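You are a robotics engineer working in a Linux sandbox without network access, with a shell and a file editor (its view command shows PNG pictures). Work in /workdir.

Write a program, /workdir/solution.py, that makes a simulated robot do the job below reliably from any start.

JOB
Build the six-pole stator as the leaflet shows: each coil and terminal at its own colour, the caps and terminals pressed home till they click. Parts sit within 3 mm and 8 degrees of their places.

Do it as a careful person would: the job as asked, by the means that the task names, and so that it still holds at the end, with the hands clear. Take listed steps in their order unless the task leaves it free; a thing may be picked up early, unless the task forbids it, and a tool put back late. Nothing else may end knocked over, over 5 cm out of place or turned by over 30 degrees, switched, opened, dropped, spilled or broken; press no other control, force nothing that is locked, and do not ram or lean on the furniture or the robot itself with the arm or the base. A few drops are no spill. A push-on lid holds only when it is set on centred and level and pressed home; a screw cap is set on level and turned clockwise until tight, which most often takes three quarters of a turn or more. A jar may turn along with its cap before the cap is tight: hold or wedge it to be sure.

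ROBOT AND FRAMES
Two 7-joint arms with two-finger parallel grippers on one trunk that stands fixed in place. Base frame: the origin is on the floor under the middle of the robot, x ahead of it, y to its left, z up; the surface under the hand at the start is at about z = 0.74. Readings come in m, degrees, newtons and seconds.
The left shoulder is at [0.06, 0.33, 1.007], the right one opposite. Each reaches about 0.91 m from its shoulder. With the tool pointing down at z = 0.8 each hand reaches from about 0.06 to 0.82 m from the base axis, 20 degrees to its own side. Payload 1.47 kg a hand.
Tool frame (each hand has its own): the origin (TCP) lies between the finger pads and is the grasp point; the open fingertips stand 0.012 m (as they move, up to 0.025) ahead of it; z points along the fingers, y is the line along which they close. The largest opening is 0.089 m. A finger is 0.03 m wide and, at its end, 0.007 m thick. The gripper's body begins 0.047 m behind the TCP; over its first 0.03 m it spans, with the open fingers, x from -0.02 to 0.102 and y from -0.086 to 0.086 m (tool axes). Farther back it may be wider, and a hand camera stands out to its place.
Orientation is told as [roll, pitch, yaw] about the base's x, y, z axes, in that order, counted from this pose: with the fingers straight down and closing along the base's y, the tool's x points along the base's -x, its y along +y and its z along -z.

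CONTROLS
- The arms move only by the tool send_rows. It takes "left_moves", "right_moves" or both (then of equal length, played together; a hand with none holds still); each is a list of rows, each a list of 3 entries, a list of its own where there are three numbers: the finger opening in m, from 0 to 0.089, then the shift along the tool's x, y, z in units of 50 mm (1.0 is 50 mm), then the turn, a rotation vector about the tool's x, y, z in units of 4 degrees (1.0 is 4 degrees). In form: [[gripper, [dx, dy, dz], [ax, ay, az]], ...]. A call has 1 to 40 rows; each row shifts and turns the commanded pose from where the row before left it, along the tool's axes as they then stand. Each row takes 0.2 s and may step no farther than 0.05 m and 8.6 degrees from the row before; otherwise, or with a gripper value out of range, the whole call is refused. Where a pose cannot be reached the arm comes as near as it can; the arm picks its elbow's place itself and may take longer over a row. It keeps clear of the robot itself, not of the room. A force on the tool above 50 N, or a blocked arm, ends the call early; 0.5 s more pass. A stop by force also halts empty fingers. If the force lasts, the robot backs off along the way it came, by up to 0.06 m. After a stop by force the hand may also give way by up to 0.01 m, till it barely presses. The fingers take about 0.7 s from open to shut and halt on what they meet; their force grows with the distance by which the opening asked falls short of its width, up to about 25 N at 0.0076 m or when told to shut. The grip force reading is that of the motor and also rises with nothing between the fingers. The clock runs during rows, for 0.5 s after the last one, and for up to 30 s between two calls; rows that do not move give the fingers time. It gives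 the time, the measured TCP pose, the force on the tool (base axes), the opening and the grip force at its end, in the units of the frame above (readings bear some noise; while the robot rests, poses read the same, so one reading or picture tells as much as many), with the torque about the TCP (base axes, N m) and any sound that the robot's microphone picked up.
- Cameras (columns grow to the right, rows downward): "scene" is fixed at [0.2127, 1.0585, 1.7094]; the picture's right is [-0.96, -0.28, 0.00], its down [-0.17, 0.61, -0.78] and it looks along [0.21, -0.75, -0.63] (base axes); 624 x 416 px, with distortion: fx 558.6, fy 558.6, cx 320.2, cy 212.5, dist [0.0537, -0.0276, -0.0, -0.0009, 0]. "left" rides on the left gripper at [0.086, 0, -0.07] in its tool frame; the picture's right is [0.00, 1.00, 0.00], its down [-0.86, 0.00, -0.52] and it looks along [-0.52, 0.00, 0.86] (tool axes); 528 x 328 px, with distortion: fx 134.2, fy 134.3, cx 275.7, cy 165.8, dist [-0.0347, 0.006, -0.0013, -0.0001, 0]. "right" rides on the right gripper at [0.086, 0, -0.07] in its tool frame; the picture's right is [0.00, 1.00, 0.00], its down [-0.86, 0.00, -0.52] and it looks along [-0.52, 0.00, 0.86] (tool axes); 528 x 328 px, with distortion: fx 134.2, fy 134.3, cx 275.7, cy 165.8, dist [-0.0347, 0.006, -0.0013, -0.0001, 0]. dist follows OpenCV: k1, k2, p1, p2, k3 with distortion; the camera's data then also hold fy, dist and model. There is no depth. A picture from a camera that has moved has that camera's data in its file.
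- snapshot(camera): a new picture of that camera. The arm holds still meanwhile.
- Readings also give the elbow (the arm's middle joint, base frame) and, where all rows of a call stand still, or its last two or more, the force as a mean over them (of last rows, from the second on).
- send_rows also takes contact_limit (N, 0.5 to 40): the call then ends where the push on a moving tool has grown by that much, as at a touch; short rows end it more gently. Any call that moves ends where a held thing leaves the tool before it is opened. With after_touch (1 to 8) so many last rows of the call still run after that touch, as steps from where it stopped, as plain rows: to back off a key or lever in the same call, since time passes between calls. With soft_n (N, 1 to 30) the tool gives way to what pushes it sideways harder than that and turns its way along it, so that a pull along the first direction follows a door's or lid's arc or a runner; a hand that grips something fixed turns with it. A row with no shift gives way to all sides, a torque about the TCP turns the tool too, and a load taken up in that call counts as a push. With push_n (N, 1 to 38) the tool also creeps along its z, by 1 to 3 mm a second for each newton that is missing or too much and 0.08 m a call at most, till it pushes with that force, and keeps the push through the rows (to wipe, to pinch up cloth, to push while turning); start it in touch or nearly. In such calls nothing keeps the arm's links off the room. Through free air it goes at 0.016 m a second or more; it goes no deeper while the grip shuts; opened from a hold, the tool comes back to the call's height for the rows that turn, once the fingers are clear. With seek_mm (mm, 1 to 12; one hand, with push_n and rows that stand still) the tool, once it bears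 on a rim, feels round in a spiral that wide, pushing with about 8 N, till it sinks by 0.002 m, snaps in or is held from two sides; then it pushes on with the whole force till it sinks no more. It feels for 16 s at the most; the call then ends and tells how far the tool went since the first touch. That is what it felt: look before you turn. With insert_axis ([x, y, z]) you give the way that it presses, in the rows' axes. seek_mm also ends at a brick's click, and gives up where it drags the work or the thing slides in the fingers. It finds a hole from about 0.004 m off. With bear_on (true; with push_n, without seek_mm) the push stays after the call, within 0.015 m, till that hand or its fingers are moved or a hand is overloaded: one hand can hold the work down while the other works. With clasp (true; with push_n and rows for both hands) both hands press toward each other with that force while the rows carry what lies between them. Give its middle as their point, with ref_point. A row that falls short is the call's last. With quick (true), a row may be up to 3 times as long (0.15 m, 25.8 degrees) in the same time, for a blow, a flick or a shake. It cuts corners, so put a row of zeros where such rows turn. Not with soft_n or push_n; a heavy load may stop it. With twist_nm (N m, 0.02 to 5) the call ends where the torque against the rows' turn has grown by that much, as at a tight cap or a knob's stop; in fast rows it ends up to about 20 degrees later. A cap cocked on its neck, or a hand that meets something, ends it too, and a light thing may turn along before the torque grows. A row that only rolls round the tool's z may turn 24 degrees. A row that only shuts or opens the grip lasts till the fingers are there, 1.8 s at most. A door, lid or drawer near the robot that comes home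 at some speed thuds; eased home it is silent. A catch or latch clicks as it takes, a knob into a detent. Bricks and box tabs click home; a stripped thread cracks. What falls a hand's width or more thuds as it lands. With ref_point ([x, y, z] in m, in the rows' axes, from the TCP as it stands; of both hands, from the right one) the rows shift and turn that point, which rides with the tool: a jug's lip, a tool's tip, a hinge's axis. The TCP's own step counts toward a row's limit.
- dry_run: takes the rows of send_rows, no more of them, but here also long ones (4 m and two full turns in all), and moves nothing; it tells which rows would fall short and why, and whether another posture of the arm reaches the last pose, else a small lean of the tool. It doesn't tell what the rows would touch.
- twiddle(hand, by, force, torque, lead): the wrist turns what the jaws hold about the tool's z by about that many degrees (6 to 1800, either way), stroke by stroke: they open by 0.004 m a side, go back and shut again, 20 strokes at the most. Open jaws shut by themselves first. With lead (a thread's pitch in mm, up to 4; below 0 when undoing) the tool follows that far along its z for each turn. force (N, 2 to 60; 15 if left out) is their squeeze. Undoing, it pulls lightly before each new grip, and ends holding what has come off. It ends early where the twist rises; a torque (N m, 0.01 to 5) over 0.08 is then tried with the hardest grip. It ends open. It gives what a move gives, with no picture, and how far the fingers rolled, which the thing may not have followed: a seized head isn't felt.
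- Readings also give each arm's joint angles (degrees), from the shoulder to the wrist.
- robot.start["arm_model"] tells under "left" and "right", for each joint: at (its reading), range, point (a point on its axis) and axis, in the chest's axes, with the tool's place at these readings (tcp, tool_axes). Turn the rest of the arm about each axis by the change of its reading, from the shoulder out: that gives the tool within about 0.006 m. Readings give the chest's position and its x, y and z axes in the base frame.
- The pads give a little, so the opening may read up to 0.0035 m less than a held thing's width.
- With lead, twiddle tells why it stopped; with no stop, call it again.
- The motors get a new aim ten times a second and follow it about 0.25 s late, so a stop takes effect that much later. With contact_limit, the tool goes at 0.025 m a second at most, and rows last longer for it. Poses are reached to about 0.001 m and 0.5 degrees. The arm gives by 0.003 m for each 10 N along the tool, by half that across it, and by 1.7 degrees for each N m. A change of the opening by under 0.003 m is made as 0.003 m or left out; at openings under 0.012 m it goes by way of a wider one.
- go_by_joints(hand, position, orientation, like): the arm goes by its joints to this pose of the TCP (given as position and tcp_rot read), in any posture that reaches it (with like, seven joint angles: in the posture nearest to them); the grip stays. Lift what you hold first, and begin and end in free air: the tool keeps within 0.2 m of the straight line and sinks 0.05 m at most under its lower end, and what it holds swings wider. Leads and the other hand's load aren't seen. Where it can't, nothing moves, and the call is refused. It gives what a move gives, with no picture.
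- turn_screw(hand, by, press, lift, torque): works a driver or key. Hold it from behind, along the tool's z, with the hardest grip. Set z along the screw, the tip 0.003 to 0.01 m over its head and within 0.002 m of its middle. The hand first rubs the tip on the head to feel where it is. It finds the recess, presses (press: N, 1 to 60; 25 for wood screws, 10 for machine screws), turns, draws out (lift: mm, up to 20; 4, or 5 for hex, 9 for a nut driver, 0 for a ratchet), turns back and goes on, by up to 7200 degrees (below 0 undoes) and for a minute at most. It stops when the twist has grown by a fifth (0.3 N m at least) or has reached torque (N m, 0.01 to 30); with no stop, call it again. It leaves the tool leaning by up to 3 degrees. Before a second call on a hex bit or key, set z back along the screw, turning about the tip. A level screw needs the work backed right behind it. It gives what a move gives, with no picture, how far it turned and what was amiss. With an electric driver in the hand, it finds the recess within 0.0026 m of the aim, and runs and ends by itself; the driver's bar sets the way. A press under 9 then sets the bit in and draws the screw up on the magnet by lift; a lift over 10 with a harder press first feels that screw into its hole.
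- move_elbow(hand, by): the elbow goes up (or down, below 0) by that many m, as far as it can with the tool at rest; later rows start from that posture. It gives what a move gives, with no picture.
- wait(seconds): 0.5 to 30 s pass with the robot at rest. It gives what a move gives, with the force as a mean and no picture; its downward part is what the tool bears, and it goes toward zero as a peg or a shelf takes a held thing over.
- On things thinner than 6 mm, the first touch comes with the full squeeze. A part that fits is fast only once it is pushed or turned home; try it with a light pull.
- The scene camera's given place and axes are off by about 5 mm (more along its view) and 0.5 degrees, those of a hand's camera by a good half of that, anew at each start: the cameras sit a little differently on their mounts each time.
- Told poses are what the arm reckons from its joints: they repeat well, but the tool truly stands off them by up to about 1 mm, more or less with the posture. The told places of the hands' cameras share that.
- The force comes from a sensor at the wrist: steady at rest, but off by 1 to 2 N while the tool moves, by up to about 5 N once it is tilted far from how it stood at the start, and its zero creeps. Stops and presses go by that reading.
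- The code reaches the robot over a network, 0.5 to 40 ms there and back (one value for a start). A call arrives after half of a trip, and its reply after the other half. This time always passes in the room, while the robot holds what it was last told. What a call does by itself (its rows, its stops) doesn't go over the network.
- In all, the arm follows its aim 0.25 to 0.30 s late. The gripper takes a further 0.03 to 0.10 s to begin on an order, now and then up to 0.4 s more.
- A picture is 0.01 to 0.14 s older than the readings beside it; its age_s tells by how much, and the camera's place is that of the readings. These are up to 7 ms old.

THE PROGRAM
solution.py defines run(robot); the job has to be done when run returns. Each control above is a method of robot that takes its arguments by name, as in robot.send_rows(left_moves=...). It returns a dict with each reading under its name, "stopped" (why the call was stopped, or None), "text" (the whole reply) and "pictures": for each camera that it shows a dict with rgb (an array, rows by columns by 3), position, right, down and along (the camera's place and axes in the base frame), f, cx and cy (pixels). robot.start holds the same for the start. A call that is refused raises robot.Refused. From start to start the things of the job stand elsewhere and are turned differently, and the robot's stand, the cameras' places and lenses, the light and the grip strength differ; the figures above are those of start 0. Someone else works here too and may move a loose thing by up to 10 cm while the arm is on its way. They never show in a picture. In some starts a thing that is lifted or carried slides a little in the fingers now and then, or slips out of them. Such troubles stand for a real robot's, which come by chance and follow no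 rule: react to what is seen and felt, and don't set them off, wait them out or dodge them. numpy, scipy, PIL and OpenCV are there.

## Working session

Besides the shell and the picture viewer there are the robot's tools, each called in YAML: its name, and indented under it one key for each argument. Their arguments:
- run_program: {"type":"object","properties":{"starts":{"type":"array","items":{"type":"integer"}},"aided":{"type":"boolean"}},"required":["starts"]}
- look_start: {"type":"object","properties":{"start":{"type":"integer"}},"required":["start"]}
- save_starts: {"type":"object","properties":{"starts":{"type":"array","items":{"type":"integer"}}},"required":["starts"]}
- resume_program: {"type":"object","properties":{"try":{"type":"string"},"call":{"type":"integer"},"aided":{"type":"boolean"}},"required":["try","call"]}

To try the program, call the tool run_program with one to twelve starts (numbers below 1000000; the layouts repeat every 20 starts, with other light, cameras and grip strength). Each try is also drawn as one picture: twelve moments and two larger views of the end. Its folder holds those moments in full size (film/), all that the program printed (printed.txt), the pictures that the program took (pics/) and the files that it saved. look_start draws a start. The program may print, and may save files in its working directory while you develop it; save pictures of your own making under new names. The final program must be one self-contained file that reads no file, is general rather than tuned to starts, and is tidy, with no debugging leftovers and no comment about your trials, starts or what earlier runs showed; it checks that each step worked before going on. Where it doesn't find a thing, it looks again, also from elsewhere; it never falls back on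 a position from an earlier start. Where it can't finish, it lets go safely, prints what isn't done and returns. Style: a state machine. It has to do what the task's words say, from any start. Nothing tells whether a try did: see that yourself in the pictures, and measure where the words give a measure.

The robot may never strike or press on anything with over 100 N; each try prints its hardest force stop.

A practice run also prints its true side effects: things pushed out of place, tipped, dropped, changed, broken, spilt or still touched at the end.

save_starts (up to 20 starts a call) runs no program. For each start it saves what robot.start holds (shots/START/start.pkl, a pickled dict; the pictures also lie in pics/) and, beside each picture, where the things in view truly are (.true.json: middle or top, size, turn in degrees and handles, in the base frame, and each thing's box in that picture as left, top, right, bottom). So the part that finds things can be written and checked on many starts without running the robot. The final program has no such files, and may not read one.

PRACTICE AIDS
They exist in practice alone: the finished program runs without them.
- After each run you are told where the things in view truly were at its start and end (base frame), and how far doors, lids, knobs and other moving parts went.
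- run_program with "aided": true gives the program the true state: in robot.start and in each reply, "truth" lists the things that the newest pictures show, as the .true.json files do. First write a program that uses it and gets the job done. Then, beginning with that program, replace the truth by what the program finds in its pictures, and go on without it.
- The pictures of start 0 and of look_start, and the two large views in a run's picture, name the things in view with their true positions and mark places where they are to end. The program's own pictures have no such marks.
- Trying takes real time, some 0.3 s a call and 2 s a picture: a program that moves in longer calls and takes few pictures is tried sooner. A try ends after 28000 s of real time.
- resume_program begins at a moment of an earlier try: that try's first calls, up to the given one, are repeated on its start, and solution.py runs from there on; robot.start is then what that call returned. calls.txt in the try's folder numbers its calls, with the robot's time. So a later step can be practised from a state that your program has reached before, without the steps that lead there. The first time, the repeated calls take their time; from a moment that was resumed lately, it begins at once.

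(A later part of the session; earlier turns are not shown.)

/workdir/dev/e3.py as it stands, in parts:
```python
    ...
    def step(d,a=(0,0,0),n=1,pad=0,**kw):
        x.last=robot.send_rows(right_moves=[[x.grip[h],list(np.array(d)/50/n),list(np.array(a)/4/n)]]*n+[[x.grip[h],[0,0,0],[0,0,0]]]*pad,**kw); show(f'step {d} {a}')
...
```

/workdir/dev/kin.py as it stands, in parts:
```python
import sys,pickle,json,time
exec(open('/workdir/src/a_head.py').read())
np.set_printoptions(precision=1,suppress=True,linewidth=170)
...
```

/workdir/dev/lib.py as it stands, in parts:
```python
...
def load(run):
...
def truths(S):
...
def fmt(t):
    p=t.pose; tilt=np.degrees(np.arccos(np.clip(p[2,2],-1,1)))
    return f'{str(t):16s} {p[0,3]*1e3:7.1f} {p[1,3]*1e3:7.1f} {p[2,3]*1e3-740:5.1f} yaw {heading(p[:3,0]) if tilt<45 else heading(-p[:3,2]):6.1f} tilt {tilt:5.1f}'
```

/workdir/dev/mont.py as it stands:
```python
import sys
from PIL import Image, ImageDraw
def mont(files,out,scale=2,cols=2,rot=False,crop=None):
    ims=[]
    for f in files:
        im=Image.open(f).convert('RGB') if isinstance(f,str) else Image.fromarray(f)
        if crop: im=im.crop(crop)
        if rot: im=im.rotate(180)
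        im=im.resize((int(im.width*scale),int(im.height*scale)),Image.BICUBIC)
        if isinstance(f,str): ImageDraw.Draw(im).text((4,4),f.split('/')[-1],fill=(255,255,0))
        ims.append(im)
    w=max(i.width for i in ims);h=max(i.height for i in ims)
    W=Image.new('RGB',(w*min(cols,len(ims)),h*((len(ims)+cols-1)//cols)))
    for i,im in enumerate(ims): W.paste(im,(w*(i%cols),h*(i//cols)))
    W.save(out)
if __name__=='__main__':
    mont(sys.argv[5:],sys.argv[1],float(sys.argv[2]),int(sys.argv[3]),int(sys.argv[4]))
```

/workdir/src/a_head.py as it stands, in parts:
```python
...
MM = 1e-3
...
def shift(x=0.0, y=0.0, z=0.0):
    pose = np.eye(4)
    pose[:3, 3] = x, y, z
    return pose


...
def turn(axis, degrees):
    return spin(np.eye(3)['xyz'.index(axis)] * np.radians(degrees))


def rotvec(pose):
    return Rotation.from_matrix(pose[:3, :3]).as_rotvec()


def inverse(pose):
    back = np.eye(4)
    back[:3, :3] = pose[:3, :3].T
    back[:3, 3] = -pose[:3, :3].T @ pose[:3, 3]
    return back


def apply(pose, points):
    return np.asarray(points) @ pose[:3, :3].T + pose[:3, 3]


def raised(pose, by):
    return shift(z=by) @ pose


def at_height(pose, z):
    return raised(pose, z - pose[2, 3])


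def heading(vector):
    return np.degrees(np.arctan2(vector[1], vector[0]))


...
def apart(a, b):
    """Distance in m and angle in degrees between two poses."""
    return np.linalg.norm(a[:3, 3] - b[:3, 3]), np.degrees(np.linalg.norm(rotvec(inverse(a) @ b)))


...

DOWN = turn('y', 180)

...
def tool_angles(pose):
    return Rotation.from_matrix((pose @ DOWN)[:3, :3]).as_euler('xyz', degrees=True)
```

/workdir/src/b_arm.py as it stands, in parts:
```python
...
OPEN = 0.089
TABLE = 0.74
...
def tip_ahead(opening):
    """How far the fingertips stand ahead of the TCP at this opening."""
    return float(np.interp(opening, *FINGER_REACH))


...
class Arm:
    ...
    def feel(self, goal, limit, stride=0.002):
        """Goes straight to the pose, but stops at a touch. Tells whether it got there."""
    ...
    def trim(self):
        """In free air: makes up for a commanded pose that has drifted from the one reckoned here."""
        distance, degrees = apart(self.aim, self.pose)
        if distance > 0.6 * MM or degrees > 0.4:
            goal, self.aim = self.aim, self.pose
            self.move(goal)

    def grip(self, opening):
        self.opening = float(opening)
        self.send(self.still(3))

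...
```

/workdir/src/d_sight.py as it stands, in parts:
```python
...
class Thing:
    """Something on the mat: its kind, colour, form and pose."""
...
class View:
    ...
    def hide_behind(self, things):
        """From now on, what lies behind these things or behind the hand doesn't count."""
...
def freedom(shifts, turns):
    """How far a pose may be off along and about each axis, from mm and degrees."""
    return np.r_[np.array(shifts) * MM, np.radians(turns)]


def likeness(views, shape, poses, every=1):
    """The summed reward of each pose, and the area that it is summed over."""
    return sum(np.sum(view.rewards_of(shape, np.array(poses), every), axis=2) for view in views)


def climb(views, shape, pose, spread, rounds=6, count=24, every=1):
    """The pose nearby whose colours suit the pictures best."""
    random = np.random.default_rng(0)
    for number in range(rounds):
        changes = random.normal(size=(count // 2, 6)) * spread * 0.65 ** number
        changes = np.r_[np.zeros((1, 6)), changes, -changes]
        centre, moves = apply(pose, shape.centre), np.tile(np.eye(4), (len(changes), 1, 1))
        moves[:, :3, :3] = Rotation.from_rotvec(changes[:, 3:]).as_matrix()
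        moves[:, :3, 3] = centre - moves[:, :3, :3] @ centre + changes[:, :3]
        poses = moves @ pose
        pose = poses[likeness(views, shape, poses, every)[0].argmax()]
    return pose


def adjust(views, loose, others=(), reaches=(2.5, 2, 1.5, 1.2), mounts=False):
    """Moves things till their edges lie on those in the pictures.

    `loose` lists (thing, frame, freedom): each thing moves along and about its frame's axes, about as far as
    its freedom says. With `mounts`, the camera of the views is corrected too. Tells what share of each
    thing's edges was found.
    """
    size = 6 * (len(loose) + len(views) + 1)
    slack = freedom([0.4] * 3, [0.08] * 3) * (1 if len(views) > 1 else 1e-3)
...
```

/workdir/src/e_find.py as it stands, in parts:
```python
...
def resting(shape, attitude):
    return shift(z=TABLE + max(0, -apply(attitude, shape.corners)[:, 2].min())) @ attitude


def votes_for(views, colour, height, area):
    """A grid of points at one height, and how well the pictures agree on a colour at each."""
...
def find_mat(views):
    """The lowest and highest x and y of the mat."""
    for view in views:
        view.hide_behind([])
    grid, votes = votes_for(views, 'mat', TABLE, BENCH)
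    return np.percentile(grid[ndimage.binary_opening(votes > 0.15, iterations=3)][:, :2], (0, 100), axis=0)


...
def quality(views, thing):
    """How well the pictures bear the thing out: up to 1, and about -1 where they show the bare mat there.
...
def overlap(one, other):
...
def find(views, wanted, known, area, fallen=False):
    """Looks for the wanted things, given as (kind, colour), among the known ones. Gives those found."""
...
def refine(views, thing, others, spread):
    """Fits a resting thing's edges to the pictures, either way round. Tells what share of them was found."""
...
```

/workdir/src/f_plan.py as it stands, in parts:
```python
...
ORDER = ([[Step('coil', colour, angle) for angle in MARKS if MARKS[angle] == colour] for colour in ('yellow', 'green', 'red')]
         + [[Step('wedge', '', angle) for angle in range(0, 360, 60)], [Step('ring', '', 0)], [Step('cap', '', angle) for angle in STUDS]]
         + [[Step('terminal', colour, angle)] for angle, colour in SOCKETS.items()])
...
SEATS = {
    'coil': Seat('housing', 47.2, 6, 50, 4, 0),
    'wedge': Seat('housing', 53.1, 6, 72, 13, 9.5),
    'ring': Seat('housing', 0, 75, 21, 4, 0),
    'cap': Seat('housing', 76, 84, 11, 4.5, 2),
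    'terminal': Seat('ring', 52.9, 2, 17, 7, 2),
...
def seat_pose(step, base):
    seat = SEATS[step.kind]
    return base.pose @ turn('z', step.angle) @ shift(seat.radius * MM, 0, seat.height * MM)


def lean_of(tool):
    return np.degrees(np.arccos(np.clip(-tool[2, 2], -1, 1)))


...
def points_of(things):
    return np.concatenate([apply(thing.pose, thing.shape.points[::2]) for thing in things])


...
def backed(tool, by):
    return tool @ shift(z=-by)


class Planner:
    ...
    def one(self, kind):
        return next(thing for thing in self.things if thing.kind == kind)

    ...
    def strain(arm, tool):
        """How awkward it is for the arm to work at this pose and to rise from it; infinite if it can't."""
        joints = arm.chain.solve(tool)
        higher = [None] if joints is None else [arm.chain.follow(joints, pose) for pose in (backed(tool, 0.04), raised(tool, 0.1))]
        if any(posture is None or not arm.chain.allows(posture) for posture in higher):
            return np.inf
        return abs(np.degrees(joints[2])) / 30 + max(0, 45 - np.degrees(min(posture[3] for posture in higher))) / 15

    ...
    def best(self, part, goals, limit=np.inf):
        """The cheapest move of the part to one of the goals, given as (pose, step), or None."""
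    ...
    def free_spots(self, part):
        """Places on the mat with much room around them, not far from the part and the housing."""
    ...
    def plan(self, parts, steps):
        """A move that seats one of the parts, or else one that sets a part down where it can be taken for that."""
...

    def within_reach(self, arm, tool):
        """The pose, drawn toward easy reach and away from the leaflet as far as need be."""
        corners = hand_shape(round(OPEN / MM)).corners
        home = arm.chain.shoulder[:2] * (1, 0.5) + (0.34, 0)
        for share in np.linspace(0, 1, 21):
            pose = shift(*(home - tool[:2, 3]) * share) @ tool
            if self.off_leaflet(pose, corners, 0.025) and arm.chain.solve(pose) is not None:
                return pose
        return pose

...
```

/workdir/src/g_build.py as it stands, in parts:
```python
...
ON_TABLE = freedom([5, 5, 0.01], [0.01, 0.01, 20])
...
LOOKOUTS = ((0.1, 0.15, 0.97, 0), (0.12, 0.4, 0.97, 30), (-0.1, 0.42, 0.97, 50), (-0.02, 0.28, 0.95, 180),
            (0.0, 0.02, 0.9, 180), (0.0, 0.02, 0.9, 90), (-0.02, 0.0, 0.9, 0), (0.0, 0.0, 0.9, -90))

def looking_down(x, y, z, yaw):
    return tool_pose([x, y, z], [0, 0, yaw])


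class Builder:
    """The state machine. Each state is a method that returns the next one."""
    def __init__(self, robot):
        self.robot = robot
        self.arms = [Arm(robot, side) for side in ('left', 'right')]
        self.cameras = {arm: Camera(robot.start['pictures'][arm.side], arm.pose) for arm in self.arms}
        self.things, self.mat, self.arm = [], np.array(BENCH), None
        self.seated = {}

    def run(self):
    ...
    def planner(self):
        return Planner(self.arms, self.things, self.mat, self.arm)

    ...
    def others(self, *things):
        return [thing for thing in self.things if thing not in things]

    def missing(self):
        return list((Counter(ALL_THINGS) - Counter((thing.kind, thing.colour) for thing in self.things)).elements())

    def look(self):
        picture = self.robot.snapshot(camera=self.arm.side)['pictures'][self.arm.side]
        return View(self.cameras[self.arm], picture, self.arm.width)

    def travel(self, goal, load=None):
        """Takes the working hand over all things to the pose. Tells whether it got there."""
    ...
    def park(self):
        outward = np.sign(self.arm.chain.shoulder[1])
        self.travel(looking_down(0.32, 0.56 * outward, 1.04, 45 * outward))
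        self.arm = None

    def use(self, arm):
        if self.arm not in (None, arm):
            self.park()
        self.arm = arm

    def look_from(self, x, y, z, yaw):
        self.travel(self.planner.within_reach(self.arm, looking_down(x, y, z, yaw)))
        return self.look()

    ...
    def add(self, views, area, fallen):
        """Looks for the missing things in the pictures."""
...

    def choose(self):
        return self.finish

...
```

```bash
cd /workdir; python3 - <<'E'
s=open('src/d_sight.py').read()
a=s.index('def climb('); b=s.index('def adjust(')
s=s[:a]+'''def climb(views, shape, pose, spread, every=1, frame=np.eye(4)):
    """The pose nearby whose colours suit the pictures best. `spread` holds along and about the frame's axes."""
    random, scale = np.random.default_rng(0), 1.0
    while scale > 0.12:
        changes = random.normal(size=(10, 6)) * spread * scale
        changes = np.r_[np.zeros((1, 6)), changes, -changes]
        centre, moves = apply(pose, shape.centre), np.tile(np.eye(4), (len(changes), 1, 1))
        moves[:, :3, :3] = Rotation.from_rotvec(changes[:, 3:] @ frame[:3, :3].T).as_matrix()
        moves[:, :3, 3] = centre - moves[:, :3, :3] @ centre + changes[:, :3] @ frame[:3, :3].T
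        rewards, areas = likeness(views, shape, moves @ pose, every)
        pose = moves[rewards.argmax()] @ pose
        scale *= 0.9 if rewards.max() - rewards[0] > 0.02 * areas[0] else 0.5
    return pose


'''+s[b:]
open('src/d_sight.py','w').write(s)
s=open('src/a_head.py').read()
s=s.replace('''DOWN = turn''','''def unrolled(pose, like):
    """The pose, turned about its own z to come as near as it can to the other one."""
    local = like[:3, :3].T @ pose[:3, :3]
    return pose @ turn('z', heading((local[0, 0] + local[1, 1], local[0, 1] - local[1, 0])))


DOWN = turn''')
open('src/a_head.py','w').write(s)
s=open('src/f_plan.py').read()
s=s.replace('''    def within_reach(''','''    def pressing(self, point):
        """The arm and the pose that put the shut fingertips on a point from above, or None."""
        points, options = points_of(self.things), []
        for lean, azimuth in itertools.product((0, 12), range(0, 360, 30)):
            tool = shift(*point) @ turn('z', azimuth) @ turn('x', lean) @ DOWN @ shift(z=-tip_ahead(0))
            room = self.room(tool, 0, points[np.linalg.norm(points[:, :2] - point[:2], axis=1) > 9 * MM])
            options += [(lean / 4 + self.strain(arm, tool) + max(0, 3 - room / MM) / 2 + 3 * (arm is not self.working)
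                         + apart(arm.aim, tool)[1] / 300, arm, tool) for arm in self.arms]
        cost, arm, tool = min(options, key=lambda option: option[0])
        return (arm, tool) if np.isfinite(cost) else None

    def within_reach(''')
open('src/f_plan.py','w').write(s)
s=open('src/g_build.py').read()
s=s[:s.index('    def choose(self)')]
s=s.replace('''def looking_down(''','''# Offsets (mm) from where the pictures put a seat, in the order in which they are tried.
SIDEWAYS = ((0, 0), (0, 0.7), (0, -0.7), (0, 1.4), (0, -1.4))
AROUND = ((0, 0), (1, 0), (-1, 0), (0, 1), (0, -1), (1.2, 1.2), (-1.2, -1.2), (1.2, -1.2), (-1.2, 1.2))
HARDEST_PRESS = 47
MOST_MOVES = 12


def looking_down(''')
s=s.replace("        self.seated = {}\n","""        self.seated, self.move, self.held = {}, None, None
        self.lost_at, self.moves, self.searches = [], 0, 0
""")
s+='''    def search(self):
        """Looks for missing things from several sides: where they were last, and then all over the mat."""
        self.searches += 1
        if self.searches > MOST_MOVES:
            return self.finish
        x, y = self.one('housing').pose[:2, 3]
        rounds = [[(*place[:2], 0.92, yaw) for yaw in (0, 100, 200, 290)] for place in self.lost_at[-1:]]
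        rounds += [[(x + ahead, y + aside * outward, z, yaw * outward) for ahead, aside, z, yaw in LOOKOUTS[:6]] for outward in (1, -1)]
        rounds[1:] = sorted(rounds[1:], key=lambda poses: abs(poses[0][1] - rounds[0][0][1]))
        views, self.lost_at = [], []
        for poses in rounds:
            if self.arm is None or np.linalg.norm(self.arm.chain.shoulder[:2] - poses[1][:2]) > 0.62:
                self.use(min(self.arms, key=lambda arm: np.linalg.norm(arm.chain.shoulder[:2] - poses[1][:2])))
            self.arm.opening = OPEN
            views += [self.look_from(*pose) for pose in poses]
            self.forget_moved(views)
            self.add(views, self.mat, True)
            if not self.missing():
                break
        return self.choose

    def forget_moved(self, views):
        """Forgets the loose things that the pictures no longer show in their places. Tells whether there were any."""
        gone = []
        for thing in self.things:
            near = [view for view in views if np.linalg.norm(view.pose[:3, 3] - thing.centre) < 0.33]
            if near and thing.kind not in FIXTURES and thing not in self.seated.values():
                for view in near:
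                    view.hide_behind(self.others(thing))
                merit, area = quality(near, thing)
                if merit < 0 and area > 30:
                    gone.append(thing)
                    log('   gone', fmt(thing), merit, area)
        for thing in gone:
            self.forget(thing)
        return bool(gone)

    def forget(self, thing):
        self.things = self.others(thing)
        self.lost_at.append(thing.centre)

    # -------------------------------------------------------------- states: fetching a part

    def open_steps(self):
        return next(filter(None, ([step for step in steps if step not in self.seated] for steps in ORDER)), [])

    def choose(self):
        """Plans the next move for the leaflet's next step."""
        steps = self.open_steps()
        if not steps:
            return self.finish
        parts = [thing for thing in self.others(*self.seated.values()) if (thing.kind, thing.colour) == steps[0][:2]]
        self.move = self.planner.plan(parts, steps)
        if self.move is None:
            self.lost_at += [part.centre for part in parts]
            self.things = self.others(*parts)
            return self.search
        self.moves += 1
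        if self.moves > MOST_MOVES:
            return self.finish
        self.use(self.move.arm)
        log('  plan', fmt(self.move.part), self.move.arm.side, self.move.step, 'cost', round(self.move.cost, 1), 'pick', tool_angles(self.move.part.pose @ self.move.grasp.tool), 'goal', self.move.goal[:3, 3] * 1e3, tool_angles(self.move.goal @ self.move.grasp.tool))
        return self.approach

    def approach(self):
        """Goes to the part, and checks on the way that it and its neighbours still are where they were."""
        arm, part, planned = self.arm, self.move.part, self.move.part.pose
        hover = backed(planned @ self.move.grasp.tool, 0.04)
        arm.opening = self.move.opening
        if not self.travel(raised(hover, 0.055)):
            return self.choose
        views = [self.look()]
        if self.forget_moved(views):
            return self.search
        arm.move(hover, stride=0.015)
        views.append(self.look())
        share = refine(views, part, self.others(part), self.play_of(part))
        log('  seen', fmt(part), share, quality(views, part), part.results, np.array(apart(planned, part.pose)) * (1e3, 1))
        if share < 0.3 or quality(views, part)[0] < 0.2:
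            self.forget(part)
            return self.search
        if part.kind in ROUND:
            part.pose = unrolled(part.pose, planned)
        distance, degrees = apart(planned, part.pose)
        return self.grasp if distance < 4 * MM and degrees < 7 else self.choose

    @staticmethod
    def play_of(thing):
        """How far a resting thing may be from its reckoned pose: off the table only if it isn't lying flat on it."""
        lowest = apply(thing.pose, thing.shape.corners)[:, 2].min() - TABLE
        level = min(abs(thing.pose[2, 2]), 1 - abs(thing.pose[2, 2]) ** 2) < 0.01
        return ON_TABLE if abs(lowest) < 0.3 * MM and level else freedom([5, 5, 0.7], [1.5, 1.5, 20])

    def grasp(self):
        """Comes down on the part, shuts the fingers and measures how the part sits in them."""
        arm, part, grasp = self.arm, self.move.part, self.move.grasp
        tool = part.pose @ grasp.tool
        arm.move(backed(tool, 0.025), stride=0.01)
        arm.trim()
        arm.feel(tool, 5, 0.004)
        if apart(arm.pose, tool)[0] < 3 * MM:
            arm.grip(0)
            if self.holding():
                view = self.look()
                part.pose = at_height(view.tool @ inverse(grasp.tool), part.pose[2, 3])
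                share = adjust([view], [(part, shift(*part.centre), freedom([1.5, 1.5, 0.3], [1, 1, 2]))], self.others(part))[0]
                self.held, self.things = inverse(view.tool) @ part.pose, self.others(part)
                log('  held', share, quality([view], part), self.off_nominal())
                return self.carry
            arm.grip(self.move.opening)
        arm.move(backed(arm.aim, 0.04), stride=0.01)
        self.forget(part)
        return self.search

    def off_nominal(self):
        d = self.held @ self.move.grasp.tool
        return (apply(d, (0, 0, 0.02)) - (0, 0, 0.02)) * 1e3, np.degrees(rotvec(d))

    def holding(self):
        return -5 * MM < self.arm.width - self.move.grasp.width < 3 * MM

    def carry(self):
        """Lifts the part and takes it to just above its goal."""
        arm, move = self.arm, self.move
        hover = raised(move.goal, SEATS[move.part.kind].hover * MM if move.step else 0.012) @ inverse(self.held)
        if arm.move(raised(arm.aim, 0.02), stride=0.008):
            self.travel(hover, apply(self.held, move.part.shape.corners))
        if not self.holding():
            return self.dropped
        return self.align if apart(arm.pose, hover)[0] < 5 * MM else self.put_aside

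    def dropped(self):
        """The part has left the fingers."""
        self.lost_at.append(apply(self.arm.pose @ self.held, self.move.part.shape.centre))
        self.held = None
        self.arm.move(raised(self.arm.aim, 0.03), stride=0.01)
        return self.search

    # -------------------------------------------------------------- states: fitting it

    def align(self):
        """Measures in one picture how the part sits in the hand, and where its seat is."""
        move, part, view = self.move, self.move.part, self.look()
        pads = view.tool @ shift(z=0.02)
        expected = part.pose = view.tool @ self.held
        view.hide_behind(self.things)
        part.pose = climb([view], part.shape, expected, freedom([2, 0, 2], [0, 4, 0]), frame=pads)
        log('  climb', (inverse(pads)[:3, :3] @ (part.centre - apply(expected, part.shape.centre))) * 1e3, apart(expected, part.pose)[1])
        part.pose = expected
        share = adjust([view], [(part, pads, freedom([3, 0.3, 3], [0.5, 5, 0.7]))], self.things, (5, 4, 3, 2, 1.5, 1.2))
        d = inverse(pads) @ part.pose @ inverse(expected) @ pads
        log('  loose', share, quality([view], part), d[:3, 3] * 1e3, np.degrees(rotvec(d)))
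        if np.linalg.norm(d[:3, 3]) < 1.2 * MM and np.linalg.norm(rotvec(d)) < np.radians(2):
            part.pose = expected
        loose = [(part, pads, freedom([0.4, 0.3, 0.4], [0.5, 1, 0.7]))]
        if move.step:
            base = self.one(SEATS[part.kind].base)
            before = base.pose
            loose.append((base, base.pose, freedom([1.5, 1.5, 0.3], [0.01, 0.01, 0.3])))
        shares = adjust([view], loose, self.things)
        self.held = inverse(view.tool) @ part.pose
        log('  tight', shares, self.off_nominal())
        if not move.step:
            return self.set_down
        log('  base', (base.pose - before)[:3, 3] * 1e3, fmt(base))
        goal = seat_pose(move.step, base)
        self.move = move._replace(goal=unrolled(goal, part.pose) if part.kind in ROUND else goal)
        base.pose = before
        return self.insert

    def insert(self):
        """Lowers the part into its seat by feel, trying beside the seat if it is held up."""
        arm, kind = self.arm, self.move.part.kind
        seat, tool = SEATS[kind], self.move.goal @ inverse(self.held)
        ways = self.move.goal[:3, :2] * MM
        above = seat.hover * MM
        if kind == 'coil':
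            above, inward = 0.039, shift(*ways @ (-1.5, 0))
            arm.move(raised(inward @ tool, seat.hover * MM), stride=0.005)
            arm.trim()
            if not arm.feel(raised(inward @ tool, above), 5, 0.003):
                return self.put_aside if self.holding() else self.dropped
            tool = shift(*ways @ (0.3, 0)) @ tool
        for offset in SIDEWAYS if kind == 'coil' else AROUND:
            aim = shift(*ways @ offset) @ tool
            arm.move(raised(aim, above), stride=0.005)
            arm.trim()
            arm.feel(raised(aim, (seat.release if kind == 'wedge' else -2) * MM), 6 if kind == 'coil' else 4, 0.003 if kind in ('coil', 'wedge') else 0.0015)
            log('  peck', offset, (arm.pose - aim)[:3, 3] * 1e3)
            if not self.holding():
                return self.dropped
            if kind in ROUND: self.probe(aim)
            if arm.pose[2, 3] - aim[2, 3] < seat.inside * MM:
                return self.release
            arm.move(at_height(arm.aim, aim[2, 3] + above), stride=0.005)
        return self.put_aside

    def probe(self, aim):
        arm = self.arm
        for k in range(10):
            if arm.force[2] - self.f0 > 8 or arm.stopped and k: break
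            arm.move(raised(arm.aim, -0.0012), stride=0.002)
            log('    probe', (arm.pose - aim)[:3, 3] * 1e3, arm.force[2] - self.f0)
        arm.move(raised(arm.aim, (arm.force[2] - self.f0) * 0.0002))

    def put_aside(self):
        """The part can't be fitted as it is held: it goes back on the mat, to be taken anew."""
        arm, part = self.arm, self.move.part
        goal = self.planner.laying_down(arm, part, self.held)
        if goal is None:
            return self.finish
        self.move = self.move._replace(goal=goal, step=None)
        return self.carry

    def set_down(self):
        """Lowers the part on to the mat."""
        arm, tool = self.arm, self.move.goal @ inverse(self.held)
        arm.move(raised(tool, 0.008), stride=0.005)
        arm.feel(raised(tool, -1.5 * MM), 3, 0.0015)
        return self.release if self.holding() else self.dropped

    def release(self):
        """Opens the fingers and draws the hand back."""
        arm, move, part = self.arm, self.move, self.move.part
        arm.grip(max(arm.width + (4.5 if move.step else 10) * MM, 0.0125))
        part.pose, self.held = move.goal, None
        self.things.append(part)
        arm.move(backed(arm.aim, 0.025), raised(backed(arm.aim, 0.04), 0.015), stride=0.01)
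        return self.check if move.step else self.choose

    def check(self):
        """Looks whether the part stands in its seat."""
        move, part = self.move, self.move.part
        self.arm.grip(0.06)
        view = self.look()
        base = self.one(SEATS[part.kind].base)
        before = base.pose
        shares = adjust([view], [(part, part.pose, freedom([0.5, 0.5, 3], [1, 1, 2])), (base, base.pose, freedom([1, 1, 0.3], [0.01, 0.01, 0.3]))], self.things, (4, 3, 2, 1.5, 1.2))
        view.hide_behind(self.others(part))
        d = inverse(seat_pose(move.step, base)) @ part.pose
        log('  check', shares, quality([view], part), d[:3, 3] * 1e3, np.degrees(rotvec(d)))
        base.pose = before
        if part.kind != 'ring':
            part.pose = move.goal
        else:
            part.pose = seat_pose(move.step, base) @ d
        if quality([view], part)[0] < 0:
            self.forget(part)
            return self.search
        if part.kind in ROUND:
            return self.press
        self.seated[move.step], self.moves, self.searches = part, 0, 0
        return self.choose

    def press(self):
        """Presses the part home with the shut fingertips, harder and harder till it clicks."""
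        move, part = self.move, self.move.part
        arm, tool = self.planner.pressing(apply(part.pose, (0, 0, part.shape.corners[:, 2].max())))
        self.use(arm)
        arm.opening = 0
        self.travel(raised(tool, 0.012))
        f0 = arm.force[2]
        arm.feel(raised(tool, -0.003), 4, 0.0015)
        for k in range(16):
            log('    press', (arm.pose - tool)[:3, 3] * 1e3, arm.force[2] - f0)
            if arm.force[2] - f0 > 42: break
            arm.move(raised(arm.aim, -0.0015), stride=0.002)
        arm.move(raised(tool, 0.05), stride=0.005)
        arm.trim()
        self.arm.grip(0.06)
        self.look()
        self.seated[move.step], self.moves, self.searches = part, 0, 0
        return self.choose

    def finish(self):
        if self.arm:
            self.park()
        left = [step for steps in ORDER for step in steps if step not in self.seated]
        print('Not done: ' + ', '.join(f'{step.colour} {step.kind} at {step.angle} degrees'.strip() for step in left) if left else 'Done.')
'''
s=s.replace("        above = seat.hover * MM\n","        above = seat.hover * MM\n        self.f0 = arm.force[2]\n")
open('src/g_build.py','w').write(s)
s=open('src/f_plan.py').read()
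s=s.replace('''    def pressing(''','''    def laying_down(self, arm, part, held):
        """A pose on the mat in which the arm can let go of the part that it holds, or None."""
        points = points_of(self.things)
        for attitude in (LYING if part.kind == 'terminal' else UPRIGHT, LYING):
            rest = resting(part.shape, attitude)
            rest = shift(*-apply(rest, part.shape.centre)[:2]) @ rest
            for spot, drop in itertools.product(self.free_spots(part), (0, 0.01, 0.02)):
                for angle, roll in itertools.product(range(0, 360, 45), range(0, 360, 15) if part.kind in ROUND else (0, 180)):
                    goal = shift(*spot, drop) @ turn('z', angle) @ rest @ turn('z', roll)
                    tool = goal @ inverse(held)
                    if lean_of(tool) < 66 and self.room(tool, arm.width + 0.01, points) > 4 * MM and self.strain(arm, tool) < 3:
                        return goal
        return None

    def pressing(''')
open('src/f_plan.py','w').write(s)
E
cat > dev/p_ring.py <<'E'
def prepare(b):
    for steps in ORDER[:4]:
        for s in steps: b.seated[s]=None
E
cat >> dev/lib.py <<'E'
def log(*a): pass
E
cat > /tmp/t6.py <<'E'
exec(open('/workdir/dev/lib.py').read())
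def world(run):
    S,cams=load(run); V=[view(S,cams,i) for i in range(len(S))]; area=find_mat(V)
    K=find(V,[('housing',''),('leaflet','')],[],area); H=K[0]
    for r in (V[:8],V[8:]): adjust(r,[(H,H.pose,ON_TABLE*2)],[],(6,5,4,3,2,1.5,1.2),True); refine(r,H,[],ON_TABLE)
    b=Builder.__new__(Builder); b.things=K; b.add(V,area,False)
    pickle.dump(dict(things=[(t.kind,t.colour,t.pose) for t in b.things],mat=area),open(f'/workdir/runs/{run}/world.pkl','wb'))
    print(run,b.missing(),[fmt(t) for t in K[:2]])
for r in sys.argv[1:]: world(r)
E
python3 /tmp/t6.py 013_start20 013_start27 013_start31 013_start42
cat > dev/plantest.py <<'E'
exec(open('/workdir/dev/lib.py').read())
def test(run):
    w=pickle.load(open(f'/workdir/runs/{run}/world.pkl','rb')); st=pickle.load(open(f'/workdir/runs/{run}/start.pkl','rb'))
    b=Builder(type('R',(),dict(start=st))); b.things=[Thing(*t) for t in w['things']]; b.mat=w['mat']; out=[]; t0=time.time()
    for n in range(40):
        steps=b.open_steps()
        if not steps: break
        parts=[t for t in b.others(*b.seated.values()) if (t.kind,t.colour)==steps[0][:2]]; t=time.time()
        m=b.planner.plan(parts,steps)
        if m is None:
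            out.append(f'NONE {steps[0]} {[fmt(p) for p in parts]}'); p=parts[0] if parts else Thing(*steps[0][:2],None); p.pose=seat_pose(steps[0],b.one(SEATS[p.kind].base)); b.seated[steps[0]]=p
            if not parts: b.things.append(p)
            continue
        a,g=lean_of(m.part.pose@m.grasp.tool),lean_of(m.goal@m.grasp.tool)
        out.append(f"{m.part.kind[:4]}{m.arm.side[0].upper()}{m.step.angle if m.step else '>'+str((m.goal[:2,3]*1e3).astype(int))}:{m.cost:.1f}"+(f'({a:.0f}/{g:.0f})' if max(a,g)>3 else '')+(f'[{time.time()-t:.0f}s]' if time.time()-t>2 else ''))
        b.arm=m.arm; m.part.pose=m.goal
        if m.step: b.seated[m.step]=m.part
    print(run,round(time.time()-t0),' '.join(out))
for r in sys.argv[1:]: test(r)
E
python3 dev/plantest.py 013_start20 013_start27 013_start31 013_start42
```

```text
013_start20 [('cap', ''), ('cap', '')] ['housing            569.7   -30.3   0.0 yaw    0.0 tilt   0.0', 'leaflet            796.3   -24.2   0.0 yaw   -2.2 tilt   0.0']
013_start27 [('terminal', 'red')] ['housing            421.2   -30.4   0.0 yaw    0.0 tilt   0.0', 'leaflet            639.4    84.0   0.0 yaw  -16.7 tilt   0.0']
013_start31 [('cap', ''), ('cap', '')] ['housing            570.5    70.7   0.0 yaw   -0.0 tilt   0.0', 'leaflet            808.4    39.2   0.0 yaw   -2.3 tilt   0.0']
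013_start42 [('cap', '')] ['housing            470.2   -30.3   0.0 yaw   -0.5 tilt   0.0', 'leaflet            695.6    10.7   0.0 yaw   -6.3 tilt   0.0']
013_start20 6 coilR90:0.7 coilL>[ 696 -119]:2.2(15/15) coilR270:0.7 coilR150:0.0 coilL330:0.7 coilL30:0.0 coilL210:0.0 wedgL60:1.0(15/15) wedgL120:1.0(15/15) wedgL180:1.0(15/15) wedgL240:1.0(15/15) wedgL>[616 160]:0.0 wedgR300:1.7(15/15) NONE Step(kind='wedge', colour='', angle=0) ['wedge              709.5   346.9  -0.0 yaw -132.4 tilt   0.0'] ringR0:0.0 capR0:0.0 NONE Step(kind='cap', colour='', angle=112) [] NONE Step(kind='cap', colour='', angle=-112) [] termR>[ 574 -209]:4.5 termR210:4.7(60/30) termR>[418 -98]:4.8 termR180:4.6(60/30) termR150:5.2(47/45)
013_start27 2 coilR90:0.7 coilR270:0.0 coilR150:0.0 coilR330:0.0 coilL30:0.7 coilL210:0.6 wedgL60:1.0(15/15) wedgL0:1.0(15/15) wedgL120:1.0(15/15) wedgL300:1.0(15/15) wedgL180:1.0(15/15) wedgR240:1.7(15/15) ringR0:0.0 capR0:0.0 capR112:0.0 capR-112:0.0 NONE Step(kind='terminal', colour='red', angle=210) [] termL180:5.6(63/30) termL>[ 381 -199]:4.9 termR150:6.8(45/45)
013_start31 3 coilL90:0.7 coilL270:0.0 coilL330:0.0 coilL150:0.6 coilL30:0.0 coilL210:0.0 wedgL120:1.0(15/15) wedgL180:1.0(15/15) wedgL60:1.0(15/15) wedgL>[698 210]:1.3(15/15) wedgL240:1.0(15/15) wedgL>[619 270]:0.0 wedgL300:1.0(15/15) wedgL>[698 230]:4.4(30/30) wedgL0:1.2(15/15) ringL0:0.0 capR112:0.7 NONE Step(kind='cap', colour='', angle=0) [] NONE Step(kind='cap', colour='', angle=-112) [] NONE Step(kind='terminal', colour='red', angle=210) ['red terminal       381.5   -96.4   4.7 yaw  -73.8 tilt  89.0'] NONE Step(kind='terminal', colour='green', angle=180) ['green terminal     442.7   -81.0   7.1 yaw   -0.9 tilt  93.1'] NONE Step(kind='terminal', colour='yellow', angle=150) ['yellow terminal    425.6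  -152.8   6.5 yaw  -67.4 tilt  90.4']
013_start42 2 coilL90:0.7 coilL270:0.6 coilL150:0.0 coilL330:0.0 coilL30:0.0 coilL210:0.0 wedgL240:1.0(15/15) wedgL180:1.0(15/15) wedgL300:1.0(15/15) wedgL120:1.0(15/15) wedgR0:1.7(15/15) wedgR60:1.0(15/15) ringR0:0.0 capR0:0.0 capR112:0.0 NONE Step(kind='cap', colour='', angle=-112) [] NONE Step(kind='terminal', colour='red', angle=210) ['red terminal       344.9   -54.4   7.0 yaw  103.8 tilt  91.0'] termR>[318 -98]:4.5(4/0) termR180:4.6(60/30) termR150:4.6(59/30)
```

```bash
cd /workdir; ls src dev; wc -l src/*; cat > /tmp/t7.py <<'E'
exec(open('/workdir/dev/lib.py').read())
run='013_start31'
S,cams=load(run); V=[view(S,cams,i) for i in range(len(S))]; area=find_mat(V)
K=find(V,[('housing',''),('leaflet','')],[],area); H=K[0]
for r in (V[:8],V[8:]): adjust(r,[(H,H.pose,ON_TABLE*2)],[],(6,5,4,3,2,1.5,1.2),True); refine(r,H,[],ON_TABLE)
b=Builder.__new__(Builder); b.things=K; DEBUG.clear(); b.add(V,area,False)
print(area.ravel())
for m,g in DEBUG:
    if g.kind=='cap': print(round(m,2),fmt(g),quality(V,g),[str(t) for t in b.things if t is not g and overlap(t,g)])
print([fmt(t) for t in truths(S) if t.kind=='cap'])
for v in V: v.hide_behind([t for t in b.things if t.kind!='cap'])
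g,vo=votes_for(V,'white',TABLE+.008,area); cv2.imwrite('/tmp/a.png',cv2.resize(((vo+1)*127).clip(0,255).astype(np.uint8),None,fx=3,fy=3))
E
python3 /tmp/t7.py
```

```text
dev:
ba.py
ba4.pkl
base.py
colstat.py
e1.py
e2.py
e3.py
e4.py
e5.py
e6.py
e7.py
e8.py
e9.py
exp.py
fit.py
geo.py
kin.py
lib.py
mock.py
mont.py
p_ring.py
plantest.py
reach.py
rec.py
sh.py

src:
a_head.py
b_arm.py
c_shapes.py
d_sight.py
e_find.py
f_plan.py
g_build.py
z_run.py
   93 src/a_head.py
  144 src/b_arm.py
  218 src/c_shapes.py
  241 src/d_sight.py
  146 src/e_find.py
  263 src/f_plan.py
  405 src/g_build.py
    4 src/z_run.py
 1514 total
[ 0.35 -0.52  0.98  0.66]
0.8 cap                609.0  -299.3   0.0 yaw  -22.7 tilt   0.0 (np.float64(0.7840005937165342), np.float64(250.41769086585074)) []
0.68 cap                815.4    30.5   0.0 yaw   30.5 tilt   0.0 (np.float64(0.8507872901150831), np.float64(189.7771812080869)) ['leaflet']
0.68 cap                815.7    39.2   0.0 yaw   10.7 tilt   0.0 (np.float64(0.8463700158163056), np.float64(188.26021156042395)) ['leaflet']
0.67 cap                815.4    37.6   0.0 yaw   -1.4 tilt   0.0 (np.float64(0.8394417122441812), np.float64(191.46298062313312)) ['leaflet']
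0.65 cap                812.7   -29.1   0.0 yaw   13.0 tilt   0.0 (np.float64(0.8201393456758932), np.float64(189.3019651223024)) ['leaflet']
0.65 cap                817.6    98.8   0.0 yaw   19.2 tilt   0.0 (np.float64(0.816140507413612), np.float64(176.1040988279102)) ['leaflet']
0.64 cap                810.2   -99.2   0.0 yaw   -3.2 tilt   0.0 (np.float64(0.8069018525100464), np.float64(187.9194252397492)) ['leaflet']
0.62 cap                817.9   162.2   0.0 yaw    9.0 tilt   0.0 (np.float64(0.8250509357213192), np.float64(119.3317775332304)) ['leaflet']
0.56 cap                449.0  -216.7   0.0 yaw    2.7 tilt   0.0 (np.float64(0.5468467704515292), np.float64(254.48419713412648)) ['block']
-0.05 cap                600.2    49.5   0.0 yaw   -3.0 tilt   0.0 (np.float64(0.9791975362071332), np.float64(535.0374673081742)) ['housing']
-0.08 cap                581.4    35.5   0.0 yaw   -3.5 tilt   0.0 (np.float64(0.9769179565464757), np.float64(506.7383728455174)) ['housing']
-0.13 cap                536.6    74.0   0.0 yaw    2.4 tilt   0.0 (np.float64(0.9793271243885964), np.float64(506.8994057060274)) ['housing']
['cap                465.0  -257.0   0.0 yaw   64.0 tilt   0.0', 'cap                609.0  -300.0   0.0 yaw   40.0 tilt   0.0', 'cap                712.0  -355.0   0.0 yaw   44.0 tilt   0.0']
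```

View /tmp/a.png

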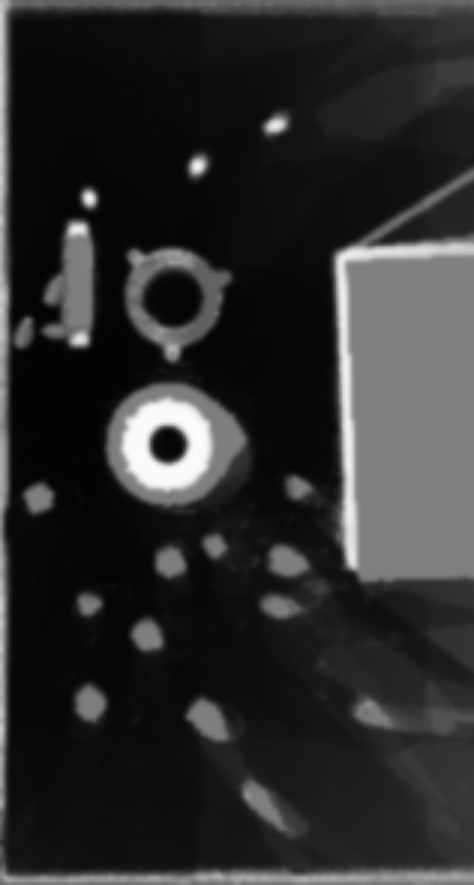

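```bash
cd /workdir; ls; ls src dev runs; wc -l src/*; cat mk.sh
```

```text
dev
mk.sh
pics
runs
shots
solution.py
src
start0
dev:
ba.py
ba4.pkl
base.py
colstat.py
e1.py
e2.py
e3.py
e4.py
e5.py
e6.py
e7.py
e8.py
e9.py
exp.py
fit.py
geo.py
kin.py
lib.py
mock.py
mont.py
p_ring.py
plantest.py
reach.py
rec.py
sh.py

runs:
002_start1
003_start1
004_start1
005_start1
006_start1
007_start1
008_start1
009_start1
010_start1
011_start21
012_start20
012_start27
012_start31
012_start35
012_start36
012_start42
013_start20
013_start27
013_start31
013_start42

src:
a_head.py
b_arm.py
c_shapes.py
d_sight.py
e_find.py
f_plan.py
g_build.py
z_run.py
   93 src/a_head.py
  144 src/b_arm.py
  218 src/c_shapes.py
  241 src/d_sight.py
  146 src/e_find.py
  263 src/f_plan.py
  405 src/g_build.py
    4 src/z_run.py
 1514 total
#!/bin/bash
cd /workdir; cat "$@" > solution.py; python3 -c "import ast;ast.parse(open('solution.py').read())"
```

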